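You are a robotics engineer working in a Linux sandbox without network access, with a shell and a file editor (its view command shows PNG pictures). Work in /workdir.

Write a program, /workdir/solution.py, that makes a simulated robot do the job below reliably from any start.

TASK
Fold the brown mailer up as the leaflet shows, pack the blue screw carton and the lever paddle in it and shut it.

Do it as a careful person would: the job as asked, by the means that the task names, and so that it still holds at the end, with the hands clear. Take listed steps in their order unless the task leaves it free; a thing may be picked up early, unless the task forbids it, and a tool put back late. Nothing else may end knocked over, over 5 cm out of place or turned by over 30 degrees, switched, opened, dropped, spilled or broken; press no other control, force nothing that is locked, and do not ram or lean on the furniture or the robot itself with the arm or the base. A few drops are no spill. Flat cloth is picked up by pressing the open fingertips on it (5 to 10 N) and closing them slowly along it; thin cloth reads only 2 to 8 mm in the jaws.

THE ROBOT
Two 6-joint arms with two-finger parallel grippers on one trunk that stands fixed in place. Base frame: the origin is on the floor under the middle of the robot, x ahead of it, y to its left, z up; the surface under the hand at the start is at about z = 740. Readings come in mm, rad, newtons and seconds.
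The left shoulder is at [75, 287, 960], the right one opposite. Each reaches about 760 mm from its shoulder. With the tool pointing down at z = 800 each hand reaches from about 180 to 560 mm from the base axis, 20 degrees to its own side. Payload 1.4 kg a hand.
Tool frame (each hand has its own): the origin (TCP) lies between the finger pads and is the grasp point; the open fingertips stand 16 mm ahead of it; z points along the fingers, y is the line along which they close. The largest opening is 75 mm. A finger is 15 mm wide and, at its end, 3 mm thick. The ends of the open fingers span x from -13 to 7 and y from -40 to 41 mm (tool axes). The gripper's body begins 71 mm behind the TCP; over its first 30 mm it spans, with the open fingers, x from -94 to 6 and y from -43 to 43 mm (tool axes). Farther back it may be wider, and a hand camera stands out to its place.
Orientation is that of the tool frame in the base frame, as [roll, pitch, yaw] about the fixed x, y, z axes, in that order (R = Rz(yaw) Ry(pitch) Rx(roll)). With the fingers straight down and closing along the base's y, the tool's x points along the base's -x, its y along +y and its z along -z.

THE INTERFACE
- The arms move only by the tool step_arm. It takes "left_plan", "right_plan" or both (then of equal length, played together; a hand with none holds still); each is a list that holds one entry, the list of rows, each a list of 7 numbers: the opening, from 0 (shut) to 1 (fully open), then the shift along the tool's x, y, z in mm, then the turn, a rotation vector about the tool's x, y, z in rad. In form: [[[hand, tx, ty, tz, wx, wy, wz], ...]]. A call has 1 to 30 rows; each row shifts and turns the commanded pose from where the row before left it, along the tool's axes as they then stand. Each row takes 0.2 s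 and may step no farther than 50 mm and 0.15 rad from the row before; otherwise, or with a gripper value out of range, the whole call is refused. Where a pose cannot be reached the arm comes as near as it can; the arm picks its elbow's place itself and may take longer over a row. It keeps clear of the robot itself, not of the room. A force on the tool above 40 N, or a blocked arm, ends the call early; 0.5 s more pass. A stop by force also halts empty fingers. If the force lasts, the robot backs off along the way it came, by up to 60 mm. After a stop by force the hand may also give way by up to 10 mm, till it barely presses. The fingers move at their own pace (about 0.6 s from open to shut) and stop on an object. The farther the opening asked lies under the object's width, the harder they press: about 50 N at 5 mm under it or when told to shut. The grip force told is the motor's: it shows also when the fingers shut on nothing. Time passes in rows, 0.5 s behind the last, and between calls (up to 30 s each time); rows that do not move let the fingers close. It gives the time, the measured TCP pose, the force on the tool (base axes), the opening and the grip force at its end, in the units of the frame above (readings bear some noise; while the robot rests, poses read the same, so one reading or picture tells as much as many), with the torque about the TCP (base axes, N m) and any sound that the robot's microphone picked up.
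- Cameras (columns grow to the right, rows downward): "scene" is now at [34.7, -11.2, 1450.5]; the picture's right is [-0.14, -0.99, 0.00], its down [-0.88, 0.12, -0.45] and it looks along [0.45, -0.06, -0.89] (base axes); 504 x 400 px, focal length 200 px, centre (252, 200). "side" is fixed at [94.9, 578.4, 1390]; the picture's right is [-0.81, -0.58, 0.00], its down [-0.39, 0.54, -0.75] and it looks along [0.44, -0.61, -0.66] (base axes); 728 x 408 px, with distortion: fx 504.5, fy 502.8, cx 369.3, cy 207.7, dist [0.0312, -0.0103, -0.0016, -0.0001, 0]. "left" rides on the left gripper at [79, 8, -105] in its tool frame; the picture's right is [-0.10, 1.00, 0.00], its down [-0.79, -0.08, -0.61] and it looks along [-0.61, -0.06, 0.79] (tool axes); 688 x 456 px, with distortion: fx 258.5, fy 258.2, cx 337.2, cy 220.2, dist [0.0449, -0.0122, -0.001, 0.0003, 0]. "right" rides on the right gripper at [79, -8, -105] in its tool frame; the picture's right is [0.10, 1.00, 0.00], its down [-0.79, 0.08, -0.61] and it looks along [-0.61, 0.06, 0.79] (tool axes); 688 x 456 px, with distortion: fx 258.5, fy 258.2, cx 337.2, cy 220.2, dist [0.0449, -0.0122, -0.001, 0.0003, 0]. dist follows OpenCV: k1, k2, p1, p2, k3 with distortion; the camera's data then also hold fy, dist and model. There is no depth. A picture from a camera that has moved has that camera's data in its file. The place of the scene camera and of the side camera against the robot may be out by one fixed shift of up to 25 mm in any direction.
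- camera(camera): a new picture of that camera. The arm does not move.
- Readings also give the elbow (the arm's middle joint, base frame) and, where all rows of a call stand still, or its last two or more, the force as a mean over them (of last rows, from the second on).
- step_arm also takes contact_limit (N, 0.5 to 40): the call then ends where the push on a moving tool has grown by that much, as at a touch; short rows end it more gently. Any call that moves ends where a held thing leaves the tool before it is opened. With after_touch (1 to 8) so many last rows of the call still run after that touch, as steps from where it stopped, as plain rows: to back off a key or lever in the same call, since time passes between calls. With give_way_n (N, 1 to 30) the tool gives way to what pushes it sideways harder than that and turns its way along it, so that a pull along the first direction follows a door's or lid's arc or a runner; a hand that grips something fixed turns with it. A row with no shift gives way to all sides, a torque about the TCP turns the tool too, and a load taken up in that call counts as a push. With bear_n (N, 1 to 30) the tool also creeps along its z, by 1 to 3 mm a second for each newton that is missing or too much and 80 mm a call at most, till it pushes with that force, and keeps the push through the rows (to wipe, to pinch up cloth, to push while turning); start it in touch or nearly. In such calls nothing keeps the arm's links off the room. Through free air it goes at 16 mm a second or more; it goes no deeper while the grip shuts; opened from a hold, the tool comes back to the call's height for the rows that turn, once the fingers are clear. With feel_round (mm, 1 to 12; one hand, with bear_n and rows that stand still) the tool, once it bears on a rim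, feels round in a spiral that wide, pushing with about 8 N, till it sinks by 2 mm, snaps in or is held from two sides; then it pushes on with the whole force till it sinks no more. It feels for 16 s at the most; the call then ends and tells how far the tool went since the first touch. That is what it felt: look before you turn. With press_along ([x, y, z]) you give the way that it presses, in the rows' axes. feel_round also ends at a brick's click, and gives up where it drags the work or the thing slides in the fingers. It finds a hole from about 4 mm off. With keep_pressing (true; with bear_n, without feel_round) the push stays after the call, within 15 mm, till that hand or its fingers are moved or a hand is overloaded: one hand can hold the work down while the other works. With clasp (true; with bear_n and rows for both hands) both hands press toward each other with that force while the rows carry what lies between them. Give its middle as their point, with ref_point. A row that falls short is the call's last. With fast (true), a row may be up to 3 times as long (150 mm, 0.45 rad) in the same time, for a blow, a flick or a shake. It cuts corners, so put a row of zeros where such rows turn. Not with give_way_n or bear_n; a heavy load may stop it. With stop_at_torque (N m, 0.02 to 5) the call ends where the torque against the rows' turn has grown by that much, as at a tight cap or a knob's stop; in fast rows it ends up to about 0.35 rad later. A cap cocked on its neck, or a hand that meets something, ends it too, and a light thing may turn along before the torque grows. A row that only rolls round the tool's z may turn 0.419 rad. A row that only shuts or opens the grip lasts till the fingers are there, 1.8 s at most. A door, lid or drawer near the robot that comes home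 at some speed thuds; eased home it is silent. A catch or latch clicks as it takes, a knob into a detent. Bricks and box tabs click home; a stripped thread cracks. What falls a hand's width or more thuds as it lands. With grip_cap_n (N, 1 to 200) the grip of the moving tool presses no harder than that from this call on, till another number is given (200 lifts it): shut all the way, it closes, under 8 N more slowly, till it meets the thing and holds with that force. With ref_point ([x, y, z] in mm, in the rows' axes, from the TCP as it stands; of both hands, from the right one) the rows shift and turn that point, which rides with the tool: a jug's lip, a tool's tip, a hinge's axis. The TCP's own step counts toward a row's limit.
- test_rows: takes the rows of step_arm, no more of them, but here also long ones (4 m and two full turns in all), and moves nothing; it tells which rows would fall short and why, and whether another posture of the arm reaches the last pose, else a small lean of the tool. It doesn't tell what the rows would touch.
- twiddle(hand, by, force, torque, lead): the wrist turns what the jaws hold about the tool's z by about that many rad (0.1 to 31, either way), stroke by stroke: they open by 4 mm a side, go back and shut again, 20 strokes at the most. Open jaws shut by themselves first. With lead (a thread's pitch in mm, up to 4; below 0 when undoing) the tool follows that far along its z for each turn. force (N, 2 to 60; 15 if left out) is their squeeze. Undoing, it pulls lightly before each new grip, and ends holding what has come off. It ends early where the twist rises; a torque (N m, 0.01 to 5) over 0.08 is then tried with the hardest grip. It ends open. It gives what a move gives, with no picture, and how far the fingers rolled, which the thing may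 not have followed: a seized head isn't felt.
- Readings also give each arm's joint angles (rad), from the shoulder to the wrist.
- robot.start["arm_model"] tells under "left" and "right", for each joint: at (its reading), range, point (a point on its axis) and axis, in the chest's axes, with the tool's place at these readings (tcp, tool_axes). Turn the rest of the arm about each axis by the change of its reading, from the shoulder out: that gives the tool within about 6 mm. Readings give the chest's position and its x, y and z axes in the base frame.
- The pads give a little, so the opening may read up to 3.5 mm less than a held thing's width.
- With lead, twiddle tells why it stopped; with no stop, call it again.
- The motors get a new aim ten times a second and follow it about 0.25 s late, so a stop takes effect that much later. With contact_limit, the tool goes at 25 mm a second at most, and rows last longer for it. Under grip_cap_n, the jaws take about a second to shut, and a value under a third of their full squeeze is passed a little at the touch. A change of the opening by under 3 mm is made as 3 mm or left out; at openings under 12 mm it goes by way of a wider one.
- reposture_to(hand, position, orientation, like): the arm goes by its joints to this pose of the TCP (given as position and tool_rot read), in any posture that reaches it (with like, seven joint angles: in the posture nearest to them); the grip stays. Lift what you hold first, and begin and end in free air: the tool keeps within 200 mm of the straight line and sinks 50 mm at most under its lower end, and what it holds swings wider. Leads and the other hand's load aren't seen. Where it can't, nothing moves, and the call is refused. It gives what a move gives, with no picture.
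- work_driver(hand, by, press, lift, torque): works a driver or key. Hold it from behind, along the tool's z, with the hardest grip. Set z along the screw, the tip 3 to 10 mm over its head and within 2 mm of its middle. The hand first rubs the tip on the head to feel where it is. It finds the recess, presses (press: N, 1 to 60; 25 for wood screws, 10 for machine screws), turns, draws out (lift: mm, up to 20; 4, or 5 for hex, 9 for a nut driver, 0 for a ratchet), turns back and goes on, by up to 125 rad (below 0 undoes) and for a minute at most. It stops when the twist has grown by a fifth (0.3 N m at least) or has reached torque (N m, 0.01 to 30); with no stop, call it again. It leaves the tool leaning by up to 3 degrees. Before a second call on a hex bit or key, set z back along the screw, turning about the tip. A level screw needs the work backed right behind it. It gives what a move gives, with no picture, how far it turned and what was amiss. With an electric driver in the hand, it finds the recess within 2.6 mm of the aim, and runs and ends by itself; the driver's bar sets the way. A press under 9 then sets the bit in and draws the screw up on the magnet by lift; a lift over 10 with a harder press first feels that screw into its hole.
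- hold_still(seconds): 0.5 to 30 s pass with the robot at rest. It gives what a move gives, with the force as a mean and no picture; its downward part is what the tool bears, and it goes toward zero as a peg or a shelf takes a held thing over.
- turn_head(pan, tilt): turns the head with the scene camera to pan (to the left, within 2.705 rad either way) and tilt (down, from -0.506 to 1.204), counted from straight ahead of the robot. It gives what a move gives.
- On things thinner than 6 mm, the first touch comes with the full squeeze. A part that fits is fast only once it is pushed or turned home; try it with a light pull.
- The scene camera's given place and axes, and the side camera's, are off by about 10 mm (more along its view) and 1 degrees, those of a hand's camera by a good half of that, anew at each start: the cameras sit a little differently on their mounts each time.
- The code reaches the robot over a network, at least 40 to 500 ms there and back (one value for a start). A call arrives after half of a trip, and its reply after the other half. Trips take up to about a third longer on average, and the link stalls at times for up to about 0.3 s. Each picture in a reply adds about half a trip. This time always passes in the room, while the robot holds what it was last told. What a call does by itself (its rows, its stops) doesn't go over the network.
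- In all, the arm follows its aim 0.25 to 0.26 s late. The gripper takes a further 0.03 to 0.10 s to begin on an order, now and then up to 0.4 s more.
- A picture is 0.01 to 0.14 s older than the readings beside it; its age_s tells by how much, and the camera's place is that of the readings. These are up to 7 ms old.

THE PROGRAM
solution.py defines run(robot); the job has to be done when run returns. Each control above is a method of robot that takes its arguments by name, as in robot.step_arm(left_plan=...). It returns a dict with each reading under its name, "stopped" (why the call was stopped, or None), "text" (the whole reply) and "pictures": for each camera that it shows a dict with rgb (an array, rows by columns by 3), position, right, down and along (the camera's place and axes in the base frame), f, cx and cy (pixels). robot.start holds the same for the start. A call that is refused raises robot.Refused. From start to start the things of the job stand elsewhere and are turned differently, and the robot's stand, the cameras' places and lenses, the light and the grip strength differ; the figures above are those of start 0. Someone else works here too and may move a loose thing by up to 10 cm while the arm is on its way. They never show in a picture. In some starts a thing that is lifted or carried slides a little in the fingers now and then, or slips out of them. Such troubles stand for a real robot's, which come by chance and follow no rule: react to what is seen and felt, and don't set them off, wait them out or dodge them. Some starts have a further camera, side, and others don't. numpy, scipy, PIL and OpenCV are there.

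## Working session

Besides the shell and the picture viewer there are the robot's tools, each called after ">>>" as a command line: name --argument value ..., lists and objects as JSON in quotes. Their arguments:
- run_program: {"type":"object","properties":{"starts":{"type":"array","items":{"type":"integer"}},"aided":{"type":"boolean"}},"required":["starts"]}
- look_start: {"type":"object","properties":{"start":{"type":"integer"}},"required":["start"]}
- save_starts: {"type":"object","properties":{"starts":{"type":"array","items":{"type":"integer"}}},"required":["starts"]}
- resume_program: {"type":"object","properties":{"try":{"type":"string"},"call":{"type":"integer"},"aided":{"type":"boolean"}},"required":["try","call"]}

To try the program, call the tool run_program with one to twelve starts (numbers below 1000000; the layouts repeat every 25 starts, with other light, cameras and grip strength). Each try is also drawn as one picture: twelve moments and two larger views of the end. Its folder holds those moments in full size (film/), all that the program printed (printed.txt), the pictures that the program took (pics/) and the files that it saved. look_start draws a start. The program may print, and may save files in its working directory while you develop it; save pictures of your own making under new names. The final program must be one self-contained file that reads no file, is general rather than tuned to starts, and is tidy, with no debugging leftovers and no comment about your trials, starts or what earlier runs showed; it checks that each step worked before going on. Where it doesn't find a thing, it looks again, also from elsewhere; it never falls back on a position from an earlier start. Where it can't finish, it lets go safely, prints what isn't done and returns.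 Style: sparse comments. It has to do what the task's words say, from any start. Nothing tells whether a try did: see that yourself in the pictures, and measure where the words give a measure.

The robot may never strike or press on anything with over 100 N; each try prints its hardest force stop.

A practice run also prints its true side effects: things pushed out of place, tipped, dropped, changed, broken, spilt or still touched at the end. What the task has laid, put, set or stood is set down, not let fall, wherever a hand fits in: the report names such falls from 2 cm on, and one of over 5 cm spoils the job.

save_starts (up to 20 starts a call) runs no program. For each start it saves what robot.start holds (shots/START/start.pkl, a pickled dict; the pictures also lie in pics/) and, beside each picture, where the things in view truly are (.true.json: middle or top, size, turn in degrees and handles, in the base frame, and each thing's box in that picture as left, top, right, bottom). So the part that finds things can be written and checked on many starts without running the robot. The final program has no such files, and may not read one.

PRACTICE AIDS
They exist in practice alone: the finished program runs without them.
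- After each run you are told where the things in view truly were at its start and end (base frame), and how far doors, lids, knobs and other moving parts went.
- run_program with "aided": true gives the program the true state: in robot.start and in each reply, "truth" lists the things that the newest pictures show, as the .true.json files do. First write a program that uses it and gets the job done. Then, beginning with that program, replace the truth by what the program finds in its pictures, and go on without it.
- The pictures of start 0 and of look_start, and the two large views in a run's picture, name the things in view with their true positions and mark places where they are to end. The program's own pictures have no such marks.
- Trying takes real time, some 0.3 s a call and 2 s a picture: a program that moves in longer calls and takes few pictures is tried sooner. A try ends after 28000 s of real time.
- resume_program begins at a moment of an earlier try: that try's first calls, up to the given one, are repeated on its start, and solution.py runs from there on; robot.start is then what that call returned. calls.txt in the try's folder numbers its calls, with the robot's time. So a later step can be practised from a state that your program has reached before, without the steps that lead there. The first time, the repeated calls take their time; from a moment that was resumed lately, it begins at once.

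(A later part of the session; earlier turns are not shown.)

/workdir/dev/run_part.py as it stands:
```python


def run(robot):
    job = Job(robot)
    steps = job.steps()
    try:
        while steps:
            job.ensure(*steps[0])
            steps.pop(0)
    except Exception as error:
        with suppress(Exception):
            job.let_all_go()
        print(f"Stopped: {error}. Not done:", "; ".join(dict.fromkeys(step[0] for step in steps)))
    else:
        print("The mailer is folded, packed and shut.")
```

```bash
cd /workdir; ls; wc -l dev/p*.py dev/run_part.py dev/harness.py; cat solution.py
```

```text
b.py
build.py
built.py
chk.sh
dev
dev_076
dev_078
dev_085
dry.py
exp_latch.py
full.py
geo.py
l.sh
l2.sh
last.sh
pics
runs
shots
solution.py
start0
summ.py
v
   476 dev/p1_core.py
   327 dev/p2_see.py
   124 dev/p3_scout.py
   153 dev/p4_hands.py
   743 dev/p5_job.py
    38 dev/plan.py
    15 dev/run_part.py
   122 dev/harness.py
  1998 total
import sys; sys.path.insert(0,'/workdir/dev')
from harness import *
m=load(); globals().update({k:v for k,v in m.__dict__.items() if k[0]!='_'})
@guard
def run(robot):
    j=begin(robot,m); go(j)
```

```bash
cd /workdir; cat dev/p1_core.py
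```

```text
"""Folds the roll-end mailer, packs the screw carton and the lever paddle, and shuts the lid."""
import re
from collections import namedtuple
from contextlib import suppress

import cv2
import numpy as np
from scipy.optimize import least_squares
from scipy.spatial.transform import Rotation

TABLE = 740.0
CARD = 3.0
JOINTS = [0, 1, 3, 4, 5, 6]
STIFFNESS = np.array([80, 80, 80, 10, 10, 10.0])
TIP = np.array([1.5, 0, 16.0])
BENT_ELBOW = 0.9  # with a straighter elbow the joints' friction reads as a large force
PLATFORM = (170, 890)  # how far ahead and how high the robot's platform stands
UP = np.array([0, 0, 1.0])


class Failed(Exception):
    pass


class Stopped(Failed):
    """A hand pressed too hard, or fell short of its aim."""

    def __init__(self, why, rows_left):
        super().__init__(why)
        self.short, self.rows_left = "reach" in why, rows_left


# ---------------------------------------------------------------- geometry

def turn(v):
    return Rotation.from_rotvec(v).as_matrix()


def turn_of(R):
    return Rotation.from_matrix(R).as_rotvec()


def about(axis, degrees):
    return turn(np.radians(degrees) * np.asarray(axis, float))


def pose(p=(0, 0, 0), R=None):
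    T = np.eye(4)
    T[:3, 3] = p
    if R is not None:
        T[:3, :3] = R
    return T


def inv(T):
    return pose(-T[:3, :3].T @ T[:3, 3], T[:3, :3].T)


def apply(T, P):
    return np.asarray(P, float) @ T[:3, :3].T + T[:3, 3]


def nudge(x):
    return pose(x[:3], turn(np.asarray(x[3:6]) / 1000))


def flat(x, y, yaw):
    return pose([x, y, TABLE], about(UP, yaw))


def yaw_of(T):
    return np.degrees(np.arctan2(T[1, 0], T[0, 0]))


def wrap(degrees):
    return (degrees + 180) % 360 - 180


def facing(heading=0, pitch=0, roll=0):
    """Fingers down, camera looking along heading; pitch swings them that way, roll to its left."""
    return about(UP, heading) @ about([1, 0, 0], roll) @ about([0, -1, 0], pitch) @ np.diag([-1.0, 1, -1])


def raised(T, dz):
    return pose(T[:3, 3] + dz * UP, T[:3, :3])


def between(A, B, t):
    R = A[:3, :3] @ turn(turn_of(A[:3, :3].T @ B[:3, :3]) * t)
    return pose(A[:3, 3] + (B[:3, 3] - A[:3, 3]) * t, R)


def gap(A, B):
    return np.linalg.norm(A[:3, 3] - B[:3, 3]), np.linalg.norm(turn_of(A[:3, :3].T @ B[:3, :3]))


def moved(A, B):
    distance, angle = gap(A, B)
    return distance + 120 * angle


def unit(v):
    v = np.asarray(v, float)
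    return v / (np.linalg.norm(v, axis=-1, keepdims=True) + 1e-9)


# ---------------------------------------------------------------- arms

class Arm:
    """One arm: its kinematics, its calibration and its joint friction."""

    press = 0
    SPREAD = np.array([10, 10, 8, 15, 15, 15, 20, 30, 30, 45, 35, 25, 5, 5, 8, 12, 12, 12, 2, 1.5, 1.5])
    PRIOR = np.r_[np.zeros(18), 4, 1.5, 1.5]

    def __init__(self, name, start):
        self.name, self.side = name, 1 if name == "left" else -1
        model = start["arm_model"][name]
        chest = pose(start["chest position"], np.array(start["chest axes"]).T)
        self.zero = np.array(model["at"])[JOINTS]
        self.range = np.array(model["range"])[JOINTS]
        self.points = apply(chest, np.array(model["point"])[JOINTS])
        self.axes = unit(np.array(model["axis"])[JOINTS] @ chest[:3, :3].T)
        self.home = chest @ pose(model["tcp"], Rotation.from_matrix(np.array(model["tool_axes"]).T).as_matrix())
        self.mount = inv(self.home) @ Picture(start["pictures"][name]).place
        self.cal = self.PRIOR.copy()
        self.q, self.aim = self.zero.copy(), self.zero.copy()
        self.sent = self.home.copy()
        self.drag = {1: np.array([6, 21, 12, 19, 19, 15.0]) / 1000, -1: np.array([-6, -26, -19, -19, -19, -15.0]) / 1000}
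        self.grip, self.press = 1.0, 0
        self.opening = 75.0
        self.goal = self.tip()

    def chain(self, q):
        T, axes, points = np.eye(4), [], []
        for R, p, a in zip(turn(self.axes * (q - self.zero)[:, None]), self.points, self.axes):
            axes.append(T[:3, :3] @ a)
            points.append(T[:3, :3] @ p + T[:3, 3])
            T = T @ pose(p - R @ p, R)
        return T @ self.home, np.array(axes), np.array(points)

    def jacobian(self, q, point=(0, 0, 0)):
        T, axes, points = self.chain(q)
        T = T @ pose(point)
        return T, np.vstack([np.cross(axes, T[:3, 3] - points).T, axes.T])

    def footing(self, cal):
        centre = pose([400, 0, 800])
        return centre @ nudge(cal[:6]) @ inv(centre)

    def lag(self):
        return self.aim - self.q

    def links(self, q=None, lag=None, cal=None):
        """Joint angles of the links: the readings, less the gears' play, plus the offsets."""
        q, lag = self.q if q is None else q, self.lag() if lag is None else lag
        cal = self.cal if cal is None else cal
        return q + (cal[6:12] - np.r_[cal[18:21], 0, 0, 0] * np.tanh(lag / 0.005)) / 1000

    def tool(self, q=None, lag=None, cal=None):
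        cal = self.cal if cal is None else cal
        return self.footing(cal) @ self.chain(self.links(q, lag, cal))[0]

    def tip(self):
        return self.tool() @ pose(TIP)

    def camera(self, q=None, lag=None, cal=None):
        cal = self.cal if cal is None else cal
        return self.tool(q, lag, cal) @ self.mount @ nudge(cal[12:18])

    def solve(self, T, q):
        """Link angles that put the fingertips at T, and how far they miss."""
        T = inv(self.footing(self.cal)) @ T
        limits = self.range + self.cal[6:12, None] / 1000 + [0.05, -0.05]
        limits[2, 0] = BENT_ELBOW
        weight = np.array([1, 1, 1, 200, 200, 200.0])
        for _ in range(50):
            F, J = self.jacobian(q, TIP)
            error = np.r_[T[:3, 3] - F[:3, 3], turn_of(T[:3, :3] @ F[:3, :3].T)] * weight
            if np.linalg.norm(error) < 0.05:
                break
            J = J * weight[:, None]
            step = np.linalg.solve(J.T @ J + 25 * np.eye(6), J.T @ error)
            q = np.clip(q + step * min(1, 0.4 / np.abs(step).max()), limits[:, 0], limits[:, 1])
        return q, np.linalg.norm(error)

    def reaches(self, T):
        """Whether the fingertips get to T with camera and wrist clear of the robot's own platform."""
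        q, miss = self.solve(T, self.links())
        F, axes, points = self.chain(q)
        wrist = apply(F, [-44, 0, -166])
        parts = np.array([(F @ self.mount)[:3, 3], wrist, points[3], wrist + 68 * unit(axes[4] * (axes[4] @ (points[4] - wrist)))])
        return miss < 1 and np.all(np.linalg.norm(np.maximum(parts[:, ::2] - PLATFORM, 0), axis=1) > (22, 36, 36, 36))

    def bearing(self, spot):
        d = np.asarray(spot)[:2] - self.points[0, :2]
        return np.degrees(np.arctan2(d[1], d[0]))

    def leaning(self, spot, heading, lean=0, sway=0, room=0):
        """A pose with the fingers leant away from the shoulder, and further if the reach needs it."""
        out = about(UP, self.bearing(spot))
        for extra in range(0, 70, 3):
            T = pose(spot, out @ about([1, 0, 0], sway) @ about([0, -1, 0], lean + extra) @ out.T @ facing(heading))
            if self.reaches(T) and self.reaches(raised(T, room)):
                return T
        raise Failed(f"the {self.name} hand cannot reach {np.round(spot)}")

    def eased(self, T):
        """T, tipped away from the shoulder as far as the reach needs."""
        axis = about(UP, self.bearing(T[:3, 3])) @ [0, -1, 0]
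        for extra in range(0, 70, 3):
            P = pose(T[:3, 3], about(axis, extra) @ T[:3, :3])
            if self.reaches(raised(P, 10)):
                return P
        raise Failed(f"the {self.name} hand cannot reach {np.round(T[:3, 3])}")

    def near(self, T):
        """The reachable pose that is nearest to T."""
        return self.footing(self.cal) @ self.chain(self.solve(T, self.links())[0])[0] @ pose(TIP)

    def above(self, T, height):
        return self.eased(raised(T, TABLE + height - T[2, 3]))

    def load(self, q):
        T, J = self.jacobian(q, [-44, 0, -130])
        return np.array([1, 0.35 + 0.65 * abs(J[2, 1]) / 380, 1, 1, 1, 1])

    def strength(self, T, most=30):
        """How hard the soft joints can press down at T before the arm counts as blocked."""
        q = self.solve(T, self.links())[0]
        J = self.jacobian(q, TIP)[1]
        give = J[:3] @ (J[2] / 1000 / STIFFNESS)
        return min(most, 100 / np.linalg.norm(give))

    def aims(self, path, pushes):
        """Motor aims along a path of fingertip poses, leading each joint by its friction."""
        q = self.links()
        extreme, way, out = q.copy(), np.zeros(6), []
        slack = np.array([1.2, 1.5, 1.5, 3, 4, 6]) / 1000
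        play = np.r_[self.cal[18:21], 0, 0, 0] / 1000
        for T, push in zip(path, pushes):
            q, miss = self.solve(T, q)
            if miss > 12:
                raise Failed(f"the {self.name} hand cannot reach {np.round(T[:3, 3])}")
            moved = q - extreme
            way = np.where(np.abs(moved) > slack, np.sign(moved), way)
            extreme = np.where(moved * way > 0, q, extreme)
            ahead, behind = self.drag[1] * self.load(q) + play, self.drag[-1] * self.load(q) - play
            lead = np.where(way > 0, ahead, np.where(way < 0, behind, np.clip(self.lag(), 0.6 * behind, 0.6 * ahead)))
            lead += self.jacobian(q, TIP)[1][:len(push)].T @ push / 1000 / STIFFNESS
            out.append(np.clip(q - self.cal[6:12] / 1000 + lead, self.range[:, 0] + 0.004, self.range[:, 1] - 0.004))
        self.way = way
        return out

    def learn(self, before):
        """Updates the friction from a move through free air."""
        lag = self.lag() / self.load(self.q)
        for j in range(6):
            way = int(self.way[j])
            if way and (self.q[j] - before[j]) * way > 0.004 and 0.3 < lag[j] / self.drag[way][j] < 2.2:
                self.drag[way][j] += 0.3 * (lag[j] - self.drag[way][j])


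class Rig:
    """Both arms and the cameras."""
    clicks = 0

    def __init__(self, robot):
        self.robot = robot
        self.left, self.right = Arm("left", robot.start), Arm("right", robot.start)
        self.arms = (self.left, self.right)
        self.clicks = 0

    def arm_at(self, side):
        return self.left if side > 0 else self.right

    def take(self, reply):
        for arm in self.arms:
            arm.q = np.array(reply[arm.name + "_joint angles"])[JOINTS]
            arm.opening = reply[arm.name + "_opening"]
        self.clicks += str(reply.get("heard")).count("click")
        return reply

    def send(self, aims, grips=None, carrying=False, **options):
        """Plays motor aims, one per row, for one or both arms."""
        grips = grips or {}
        rows, last, origin = {arm: [] for arm in aims}, {arm: arm.sent for arm in aims}, []
        for i in range(max(map(len, aims.values()))):
            new = {arm: arm.chain(q[min(i, len(q) - 1)])[0] for arm, q in aims.items()}
            parts = 1 + max(int(max(d / 49, a / 0.147)) for d, a in (gap(last[arm], new[arm]) for arm in aims))
            for arm in aims:
                if arm in grips:
                    arm.grip = grips[arm][min(i, len(grips[arm]) - 1)]
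                steps = [between(last[arm], new[arm], k / parts) for k in range(parts + 1)]
                for A, B in zip(steps, steps[1:]):
                    D = inv(A) @ B
                    rows[arm].append([float(v) for v in np.r_[arm.grip, D[:3, 3], turn_of(D[:3, :3])]])
            last, origin = new, origin + [i] * parts
        for k in range(0, len(origin), 30):
            reply = self.take(self.robot.step_arm(**{arm.name + "_plan": [r[k:k + 30]] for arm, r in rows.items()}, **options))
            trouble = reply["stopped"] or next((f"{key}: {reply[key]}" for key in reply if "out of reach" in key), None)
            if not trouble:
                continue
            holders = [arm for arm in self.arms if arm.press and arm not in aims and reply["stopped"]]
            self.resync(self.arms if reply["stopped"] else [self.anchor(arm, reply) for arm in aims])
            for arm in holders:
                self.bear(arm, arm.press)
            row = re.search(r"rows? (\d+)", trouble)
            i = origin[min(k + int(row[1]) - 1 if row else k + 29, len(origin) - 1)]
            if "left the tool" in trouble and carrying:
                raise Failed("the hand has lost its load")
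            if not ("left the tool" in trouble or any(arm.name in trouble for arm in holders)):
                raise Stopped(trouble, origin[-1] + 1 - i)
            aims, grips = ({arm: v[min(i, len(v) - 1):] for arm, v in d.items()} for d in (aims, grips))
            return self.send(aims, grips, carrying, **options)
        for arm, q in aims.items():
            arm.sent, arm.aim = last[arm], q[-1]

    def bear(self, arm, force):
        """Presses down where the fingertips stand, and keeps that up."""
        arm.press = 0
        for share in (0.6, 1, 1):
            self.follow({arm: [arm.tip()]}, push={arm: -share * force * UP})
        arm.press = force

    def anchor(self, arm, reply):
        """Sets the arm's command to where the arm stands."""
        with suppress(self.robot.Refused):
            self.take(self.robot.reposture_to(hand=arm.name, position=reply[arm.name + "_position"],
                                              orientation=reply[arm.name + "_tool_rot"], like=reply[arm.name + "_joint angles"]))
        return arm

    def resync(self, arms):
        for arm in arms:
            arm.aim, arm.sent = arm.q.copy(), arm.chain(arm.q)[0]
            arm.goal = arm.tip()

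    def follow(self, paths, push=None, grips=None, free=False, rest=1, chances=2, **options):
        """Takes the fingertips along paths (a pose per row), pushing with the given forces, or with less after an overload."""
        aims, before, forces = {}, {}, {}
        for arm, path in paths.items():
            force = (push or {}).get(arm, np.zeros(3))
            forces[arm] = np.broadcast_to(force, (len(path), np.shape(force)[-1]))
            aims[arm] = arm.aims(path, forces[arm])
            aims[arm] += aims[arm][-1:] * rest
            before[arm] = arm.q
        try:
            self.send(aims, grips, **options)
        except Stopped as stop:
            if stop.short and not push:
                misses = {arm: [moved(arm.goal, T) for T in path] for arm, path in paths.items()}
                onward = {arm: path[min(np.argmin(misses[arm]) + 3, len(path) - 1):] for arm, path in paths.items()}
                if max(miss[-1] for miss in misses.values()) < 20:
                    return
                if chances:
                    grips = grips and {arm: v[-1:] for arm, v in grips.items()}
                    return self.follow({arm: self.line(arm.goal, path, 40) for arm, path in onward.items()}, None, grips, False, rest, chances - 1, **options)
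            if not (chances and push and len(paths) == 1):
                raise
            i = min(len(aims[arm]) - stop.rows_left, len(path) - 1)
            ramp = self.line(arm.goal, [path[i]] * 3, 6)
            shares = np.clip(np.arange(len(ramp) + len(path) - i) - len(ramp) + 3, 0, 4)[:, None] / 5
            rows = np.r_[[i] * len(ramp), i:len(path)]
            grips = grips and {arm: [grips[arm][min(k, len(grips[arm]) - 1)] for k in rows]}
            return self.follow({arm: ramp + path[i:]}, {arm: shares * forces[arm][rows]}, grips, False, rest, chances - 1, **options)
        for arm, path in paths.items():
            arm.goal = path[-1]
            if free:
                arm.learn(before[arm])

    def line(self, start, poses, step):
        path = []
        for B in poses:
            distance, angle = gap(start, B)
            count = max(1, int(np.ceil(max(distance / step, angle / min(0.13, step / 100)))))
            path += [between(start, B, (i + 1) / count) for i in range(count)]
            start = B
        return path

    def move(self, goals, step=40, free=True, exact=0, **options):
        """Straight lines through one or more poses for each arm; exact is a tolerance in mm."""
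        paths = {arm: self.line(arm.goal, T if isinstance(T, list) else [T], step) for arm, T in goals.items()}
        self.follow(paths, free=free, **options)
        for _ in range(3 if exact else 0):
            off = {arm: [arm.goal] for arm in goals if gap(arm.tip(), arm.goal)[0] > exact}
            if not off:
                break
            self.trim(off)

    def travel(self, goals, **options):
        """Goes by the joints, rising on the way where the fingertips would dip."""
        paths = {}
        for arm, poses in goals.items():
            paths[arm], start = [], arm.goal
            a = arm.solve(start, arm.links())[0]
            for end in poses if isinstance(poses, list) else [poses]:
                b = arm.solve(end, a)[0]
                distance, angle = gap(start, end)
                count = 1 + int(max(distance / 40, angle / 0.125))
                for t in np.arange(1, count) / count:
                    T = arm.footing(arm.cal) @ arm.chain(a + (b - a) * t)[0] @ pose(TIP)
                    lifted = raised(T, max(0, min(start[2, 3], end[2, 3]) - T[2, 3]))
                    paths[arm].append(lifted if arm.solve(lifted, a + (b - a) * t)[1] < 5 else T)
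                paths[arm].append(end)
                a, start = b, end
        self.follow(paths, free=True, **options)

    def trim(self, arms):
        aims = {}
        for arm in arms:
            miss = arm.solve(arm.goal, arm.links())[0] - arm.links()
            fresh = arm.aims([arm.goal], np.zeros((1, 3)))[0]
            onward = (miss * arm.lag() > 0) & (np.abs(arm.lag()) > 0.5 * np.abs(fresh - arm.q - miss))
            aims[arm] = [np.where(onward, arm.aim + miss, fresh)] * 2
        self.send(aims)

    def jaws(self, grips, **options):
        self.send({arm: [arm.aim] * 2 for arm in grips}, {arm: [g] for arm, g in grips.items()}, **options)

    def look(self, arm=None):
        name = arm.name if arm else "scene"
        picture = Picture(self.robot.camera(camera=name)["pictures"][name])
        if arm:
            T, J = arm.jacobian(arm.q)
            now = picture.place @ inv(arm.mount)
            arm.q = arm.q + np.linalg.solve(J, np.r_[now[:3, 3] - T[:3, 3], turn_of(now[:3, :3] @ T[:3, :3].T)])
            picture.arm, picture.q, picture.lag, picture.place = arm, arm.q.copy(), arm.lag(), arm.camera()
        return picture


# ---------------------------------------------------------------- pictures

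class Picture:
    arm = cache = small = None

    def __init__(self, data):
        self.rgb = np.asarray(data["rgb"])
        self.focal = np.array([data["f"], data.get("fy", data["f"])])
        self.centre = np.array([data["cx"], data["cy"]])
        self.dist = np.array(data.get("dist", [0] * 5), float)
        axes = Rotation.from_matrix(np.array([data["right"], data["down"], data["along"]]).T).as_matrix()
        self.place = pose(data["position"], axes)

    def project(self, P, place=None):
        T = self.place if place is None else place
        c = (np.asarray(P, float) - T[:3, 3]) @ T[:3, :3]
        x, y = (c[..., i] / np.maximum(c[..., 2], 1e-2) for i in (0, 1))
        k1, k2, p1, p2, _ = self.dist
        r = np.minimum(x * x + y * y, 3.2)
        k = 1 + k1 * r + k2 * r * r
        xy = np.stack([x * k + 2 * p1 * x * y + p2 * (r + 2 * x * x), y * k + p1 * (r + 2 * y * y) + 2 * p2 * x * y], -1)
        return self.centre + self.focal * xy

    def sample(self, image, uv, outside=np.nan):
        uv = np.clip(uv, -1e4, 1e4).astype(np.float32)
        return cv2.remap(image, uv[..., 0], uv[..., 1], cv2.INTER_LINEAR, borderValue=(outside,) * 3)

    def channels(self):
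        """Brightness, red over blue, and that ratio relative to the card's, as told from the table's."""
        if self.cache is None:
            rgb = cv2.GaussianBlur(self.rgb.astype(np.float32), (0, 0), 0.7)
            light, red = rgb.mean(2) + 8, rgb[..., 0] - rgb[..., 2]
            warmth = np.where(light > 70, red / light, np.nan)
            table = self.sample(warmth, self.project(np.mgrid[340:660:8, -560:560:8, TABLE:TABLE + 1].T[0]))
            table = table[table < 0.05]
            self.cache = light, red, red / light - 0.64 - (np.percentile(table, 35) if table.size > 50 else -0.2)
        return self.cache

    def kinds(self):
        """A small map of the picture, 1 on card and -1 on the table, and its scale."""
        if self.small is None:
            light, _, tone = self.channels()
            kinds = ((tone > -0.22) & (light > 30)) - 1.0 * ((tone < -0.55) & (light > 60))
            zoom = 0.5 if self.arm else 1
            self.small = cv2.resize(kinds, None, fx=zoom, fy=zoom, interpolation=cv2.INTER_AREA), zoom
        return self.small
```

```bash
cd /workdir; cat dev/p4_hands.py
```

```text
# ---------------------------------------------------------------- what the hands do with card

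def down(force):
    return np.array([0, 0, -float(force), 0, 0, 0])


class Fork:
    """Poses of a hand whose jaws open across a crease: u runs along the flat flap, z out of the card."""

    def __init__(self, arm, frame, way=None, pitch=0):
        self.frame, self.pitch = frame, pitch
        self.floor = CARD / 2 + 5.5 * abs(np.sin(np.radians(pitch)))
        self.way = way or (1 if wrap(yaw_of(frame) - arm.bearing(frame[:3, 3])) < 0 else -1)
        self.force = arm.strength(self(0, 0, 0, 70), 25)

    def __call__(self, u, z, lean=0, width=0, pitch=None, along=0):
        """The inner fingertip at (u, z); lean points the fingers outward."""
        a = np.radians(lean)
        spot = [u + width / 2 * np.cos(a), self.way * along, z + width / 2 * np.sin(a)]
        return self.frame @ pose(spot, facing(90 * self.way, self.pitch if pitch is None else pitch, -self.way * lean))

    def weight(self, T, downward, inward, offset):
        """A push, in shares of the full one, that acts that far toward the inner finger."""
        force = -self.force * (downward * UP + inward * self.frame[:3, 0])
        return np.r_[force, np.cross(T[:3, 1] * self.way * offset, force)]


class Hands(Scout):
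    def rise(self, arm, height=70):
        self.follow({arm: [arm.near(raised(arm.tip(), z)) for z in (0, 4, 15, 40, height)]})

    def pinch(self, arm, force, what, least=0.8, most=9):
        """Shuts the jaws, and tells by their opening that the thing is between them."""
        self.jaws({arm: 0}, grip_cap_n=force)
        dbg('pinched ' + what, arm, None)
        if DRY[0]: arm.opening = least + 2
        if not least < arm.opening < most:
            raise Failed(f"the jaws missed the {what}")

    def hold(self, arm, T, force=30):
        """Pins the card to the table with the shut fingers."""
        self.travel({arm: raised(T, 70)}, grips={arm: [0]}, grip_cap_n=200)
        self.move({arm: raised(T, 7)}, step=18, free=False)
        self.follow({arm: [raised(T, h) for h in (4, 1, 0, 0)]}, push={arm: [down(f) for f in (0, 3, 7, 10)]})
        self.bear(arm, arm.strength(T, force))

    def release(self, arm, height=60):
        arm.press = 0
        self.follow({arm: [arm.near(raised(arm.tip(), z)) for z in (0, 6, 16, 35, height)]}, push={arm: [down(f) for f in (8, 0, 0, 0, 0)]})

    def unhand(self, arm, opening):
        """Stops pressing and opens the jaws."""
        arm.press = 0
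        T = arm.tip()
        self.follow({arm: [T] * 4 + [raised(T, 1)] * 2}, grips={arm: [arm.grip] * 3 + [opening]})

    def let_go(self, arm, opening=0.35, height=70):
        self.unhand(arm, opening)
        self.rise(arm, height)

    def lift(self, arm, fork, length, tops):
        """Raises a flap that lies flat: squeezes it from crease to edge and tips it up, stroke by stroke."""
        u, before = max(-8, length - 70), self.box
        self.travel({arm: raised(fork(u, fork.floor, -2.3, 75), 70)}, grips={arm: [1]}, grip_cap_n=200)
        if self.observe() > 25:
            raise Failed("the mailer has been moved")
        fork.frame = self.box @ inv(before) @ fork.frame
        note('lift', fork.pitch, fork.force)
        fork = self.plant(arm, fork, u)
        for top in tops:
            self.squeeze(arm, fork, length - u - 2)
            if DRY[0]: arm.opening = 64
            self.stroke(arm, fork, top)
        self.rise(arm, 95)

    def plant(self, arm, fork, u):
        """Stands the open fingers astride a flap with the weight on the inner one, just behind the crease."""
        T = fork(u, fork.floor, -2.3, 75)
        self.move({arm: raised(T, 6)}, step=15, free=False, exact=1.5)
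        self.follow({arm: [raised(T, h) for h in (3, 0, 0)]}, push={arm: [fork.weight(T, f, 0, 0) for f in (0.05, 0.25, 0.55)]})
        for _ in range(2):
            self.follow({arm: [arm.tip()]}, push={arm: fork.weight(T, 1, 0.1, 22)})
        return Fork(arm, arm.tip() @ inv(T) @ fork.frame @ pose([u, 0, 0]), fork.way, fork.pitch)

    def squeeze(self, arm, fork, width):
        """Shuts the jaws on the flap's edge; where the outer finger passes over it, tilts the hand further."""
        for lean in (-2.5, -4.5, -6.5):
            T = fork(0, fork.floor, lean, width)
            self.follow({arm: [T]}, push={arm: fork.weight(T, 1, 0.14, 0.3 * width)}, grips={arm: [0]}, grip_cap_n=0.44 * fork.force, rest=3)
            note('squeeze', lean, arm.opening)
            if arm.opening > 40 or DRY[0]:
                return
            self.spread(arm, fork, 0, lean - 2)
        raise Failed("the jaws slip over the flap's edge")

    def spread(self, arm, fork, lean, end):
        """Opens the jaws and rolls the hand from lean to end, all on the inner fingertip."""
        widths = np.r_[np.linspace(arm.opening, 75, 2 + int((75 - arm.opening) / 20))[1:], 75]
        path = [fork(0, fork.floor, lean, w) for w in widths] + [fork(0, fork.floor, a, 75) for a in np.linspace(lean, end, 2 + int(lean / 7))[1:]]
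        self.follow({arm: path}, push={arm: [fork.weight(T, 0.85, 0, 30) for T in path]}, grips={arm: widths / 75}, grip_cap_n=200)

    def stroke(self, arm, fork, top):
        """Tips a squeezed flap up by rolling the hand over the inner finger, lets go and rolls back."""
        held = arm.opening
        path = [fork(0, fork.floor, a, held) for a in [0, 4, 9, *np.linspace(15, top, 2 + int((top - 15) / 7))]]
        self.follow({arm: path}, push={arm: [fork.weight(T, 1, 0.16, held / 2) for T in path]})
        dbg('stroke', arm, fork.frame)
        self.spread(arm, fork, top, -2.3)

    def sweep(self, arm, crease, stations, orient, stiffness, step=14, rest=1):
        """Pushes a flap round its crease; a station is (place along the crease, angle, radius).

        orient is the hand's orientation, or one for each station.
        """
        turns = [pose(R=R) for R in np.broadcast_to(orient, (len(stations), 3, 3))]
        path, pushes = [], []
        for a, b, A, B in zip(stations, stations[1:], turns, turns[1:]):
            length = max(abs(b[0] - a[0]), np.radians(abs(b[1] - a[1])) * b[2], abs(b[2] - a[2]))
            count = 1 + int(max(length / step, gap(A, B)[1] / 0.12))
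            rub = 0.3 * np.clip((b[2] - a[2]) / 10, -1, 1)
            for t in np.arange(1, count + 1) / count:
                along, angle, radius = np.add(a, t * np.subtract(b, a))
                c, s = np.cos(np.radians(angle)), np.sin(np.radians(angle))
                path.append(pose(apply(crease, [radius * c, along, radius * s]), between(A, B, t)[:3, :3]))
                force = stiffness * np.clip(10 + angle, 0, 29 + 0.4 * angle) / radius * (b[1] > a[1])
                pushes.append(crease[:3, :3] @ [-s + rub * c, 0, c + rub * s] * force)
        self.follow({arm: path}, push={arm: pushes}, rest=rest)

    def polar(self, arm, crease):
        x, _, z = apply(inv(crease), arm.tip()[:3, 3])
        return np.degrees(np.arctan2(z, x)) % 360, np.hypot(x, z)

    def flatten(self, arm, crease, goal=163):
        """Bears down on a wall that leans over the floor, so that it springs back no further than upright."""
        for share in (0.7, 1, 1, 1, 1):
            angle = np.radians(self.polar(arm, crease)[0])
            way = crease[:3, :3] @ [-np.sin(angle), 0, np.cos(angle)]
            self.follow({arm: [arm.tip()]}, push={arm: share * arm.strength(arm.tip(), 26) * way}, rest=2)
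            dbg(f'flatten {np.round(self.polar(arm, crease))}', arm, crease)
            if self.polar(arm, crease)[0] > goal:
                break

    def trace(self, arm, fork, stations, step=12, **options):
        """Takes the inner fingertip through stations: a fork's six numbers, then the push along u and z."""
        rows = []
        for a, b in zip(stations, stations[1:]):
            change = np.subtract(b, a)
            count = 1 + int(max(np.abs(change[:6]) / [step, step, 7, 16, 7, step]))
            rows += [a + change * k / count for k in range(1, count + 1)]
        self.follow({arm: [fork(*row[:6]) for row in rows]}, push={arm: [fork.frame[:3, :3] @ [row[6], 0, row[7]] for row in rows]},
                    grips={arm: [row[3] / 75 for row in rows]}, **options)
```

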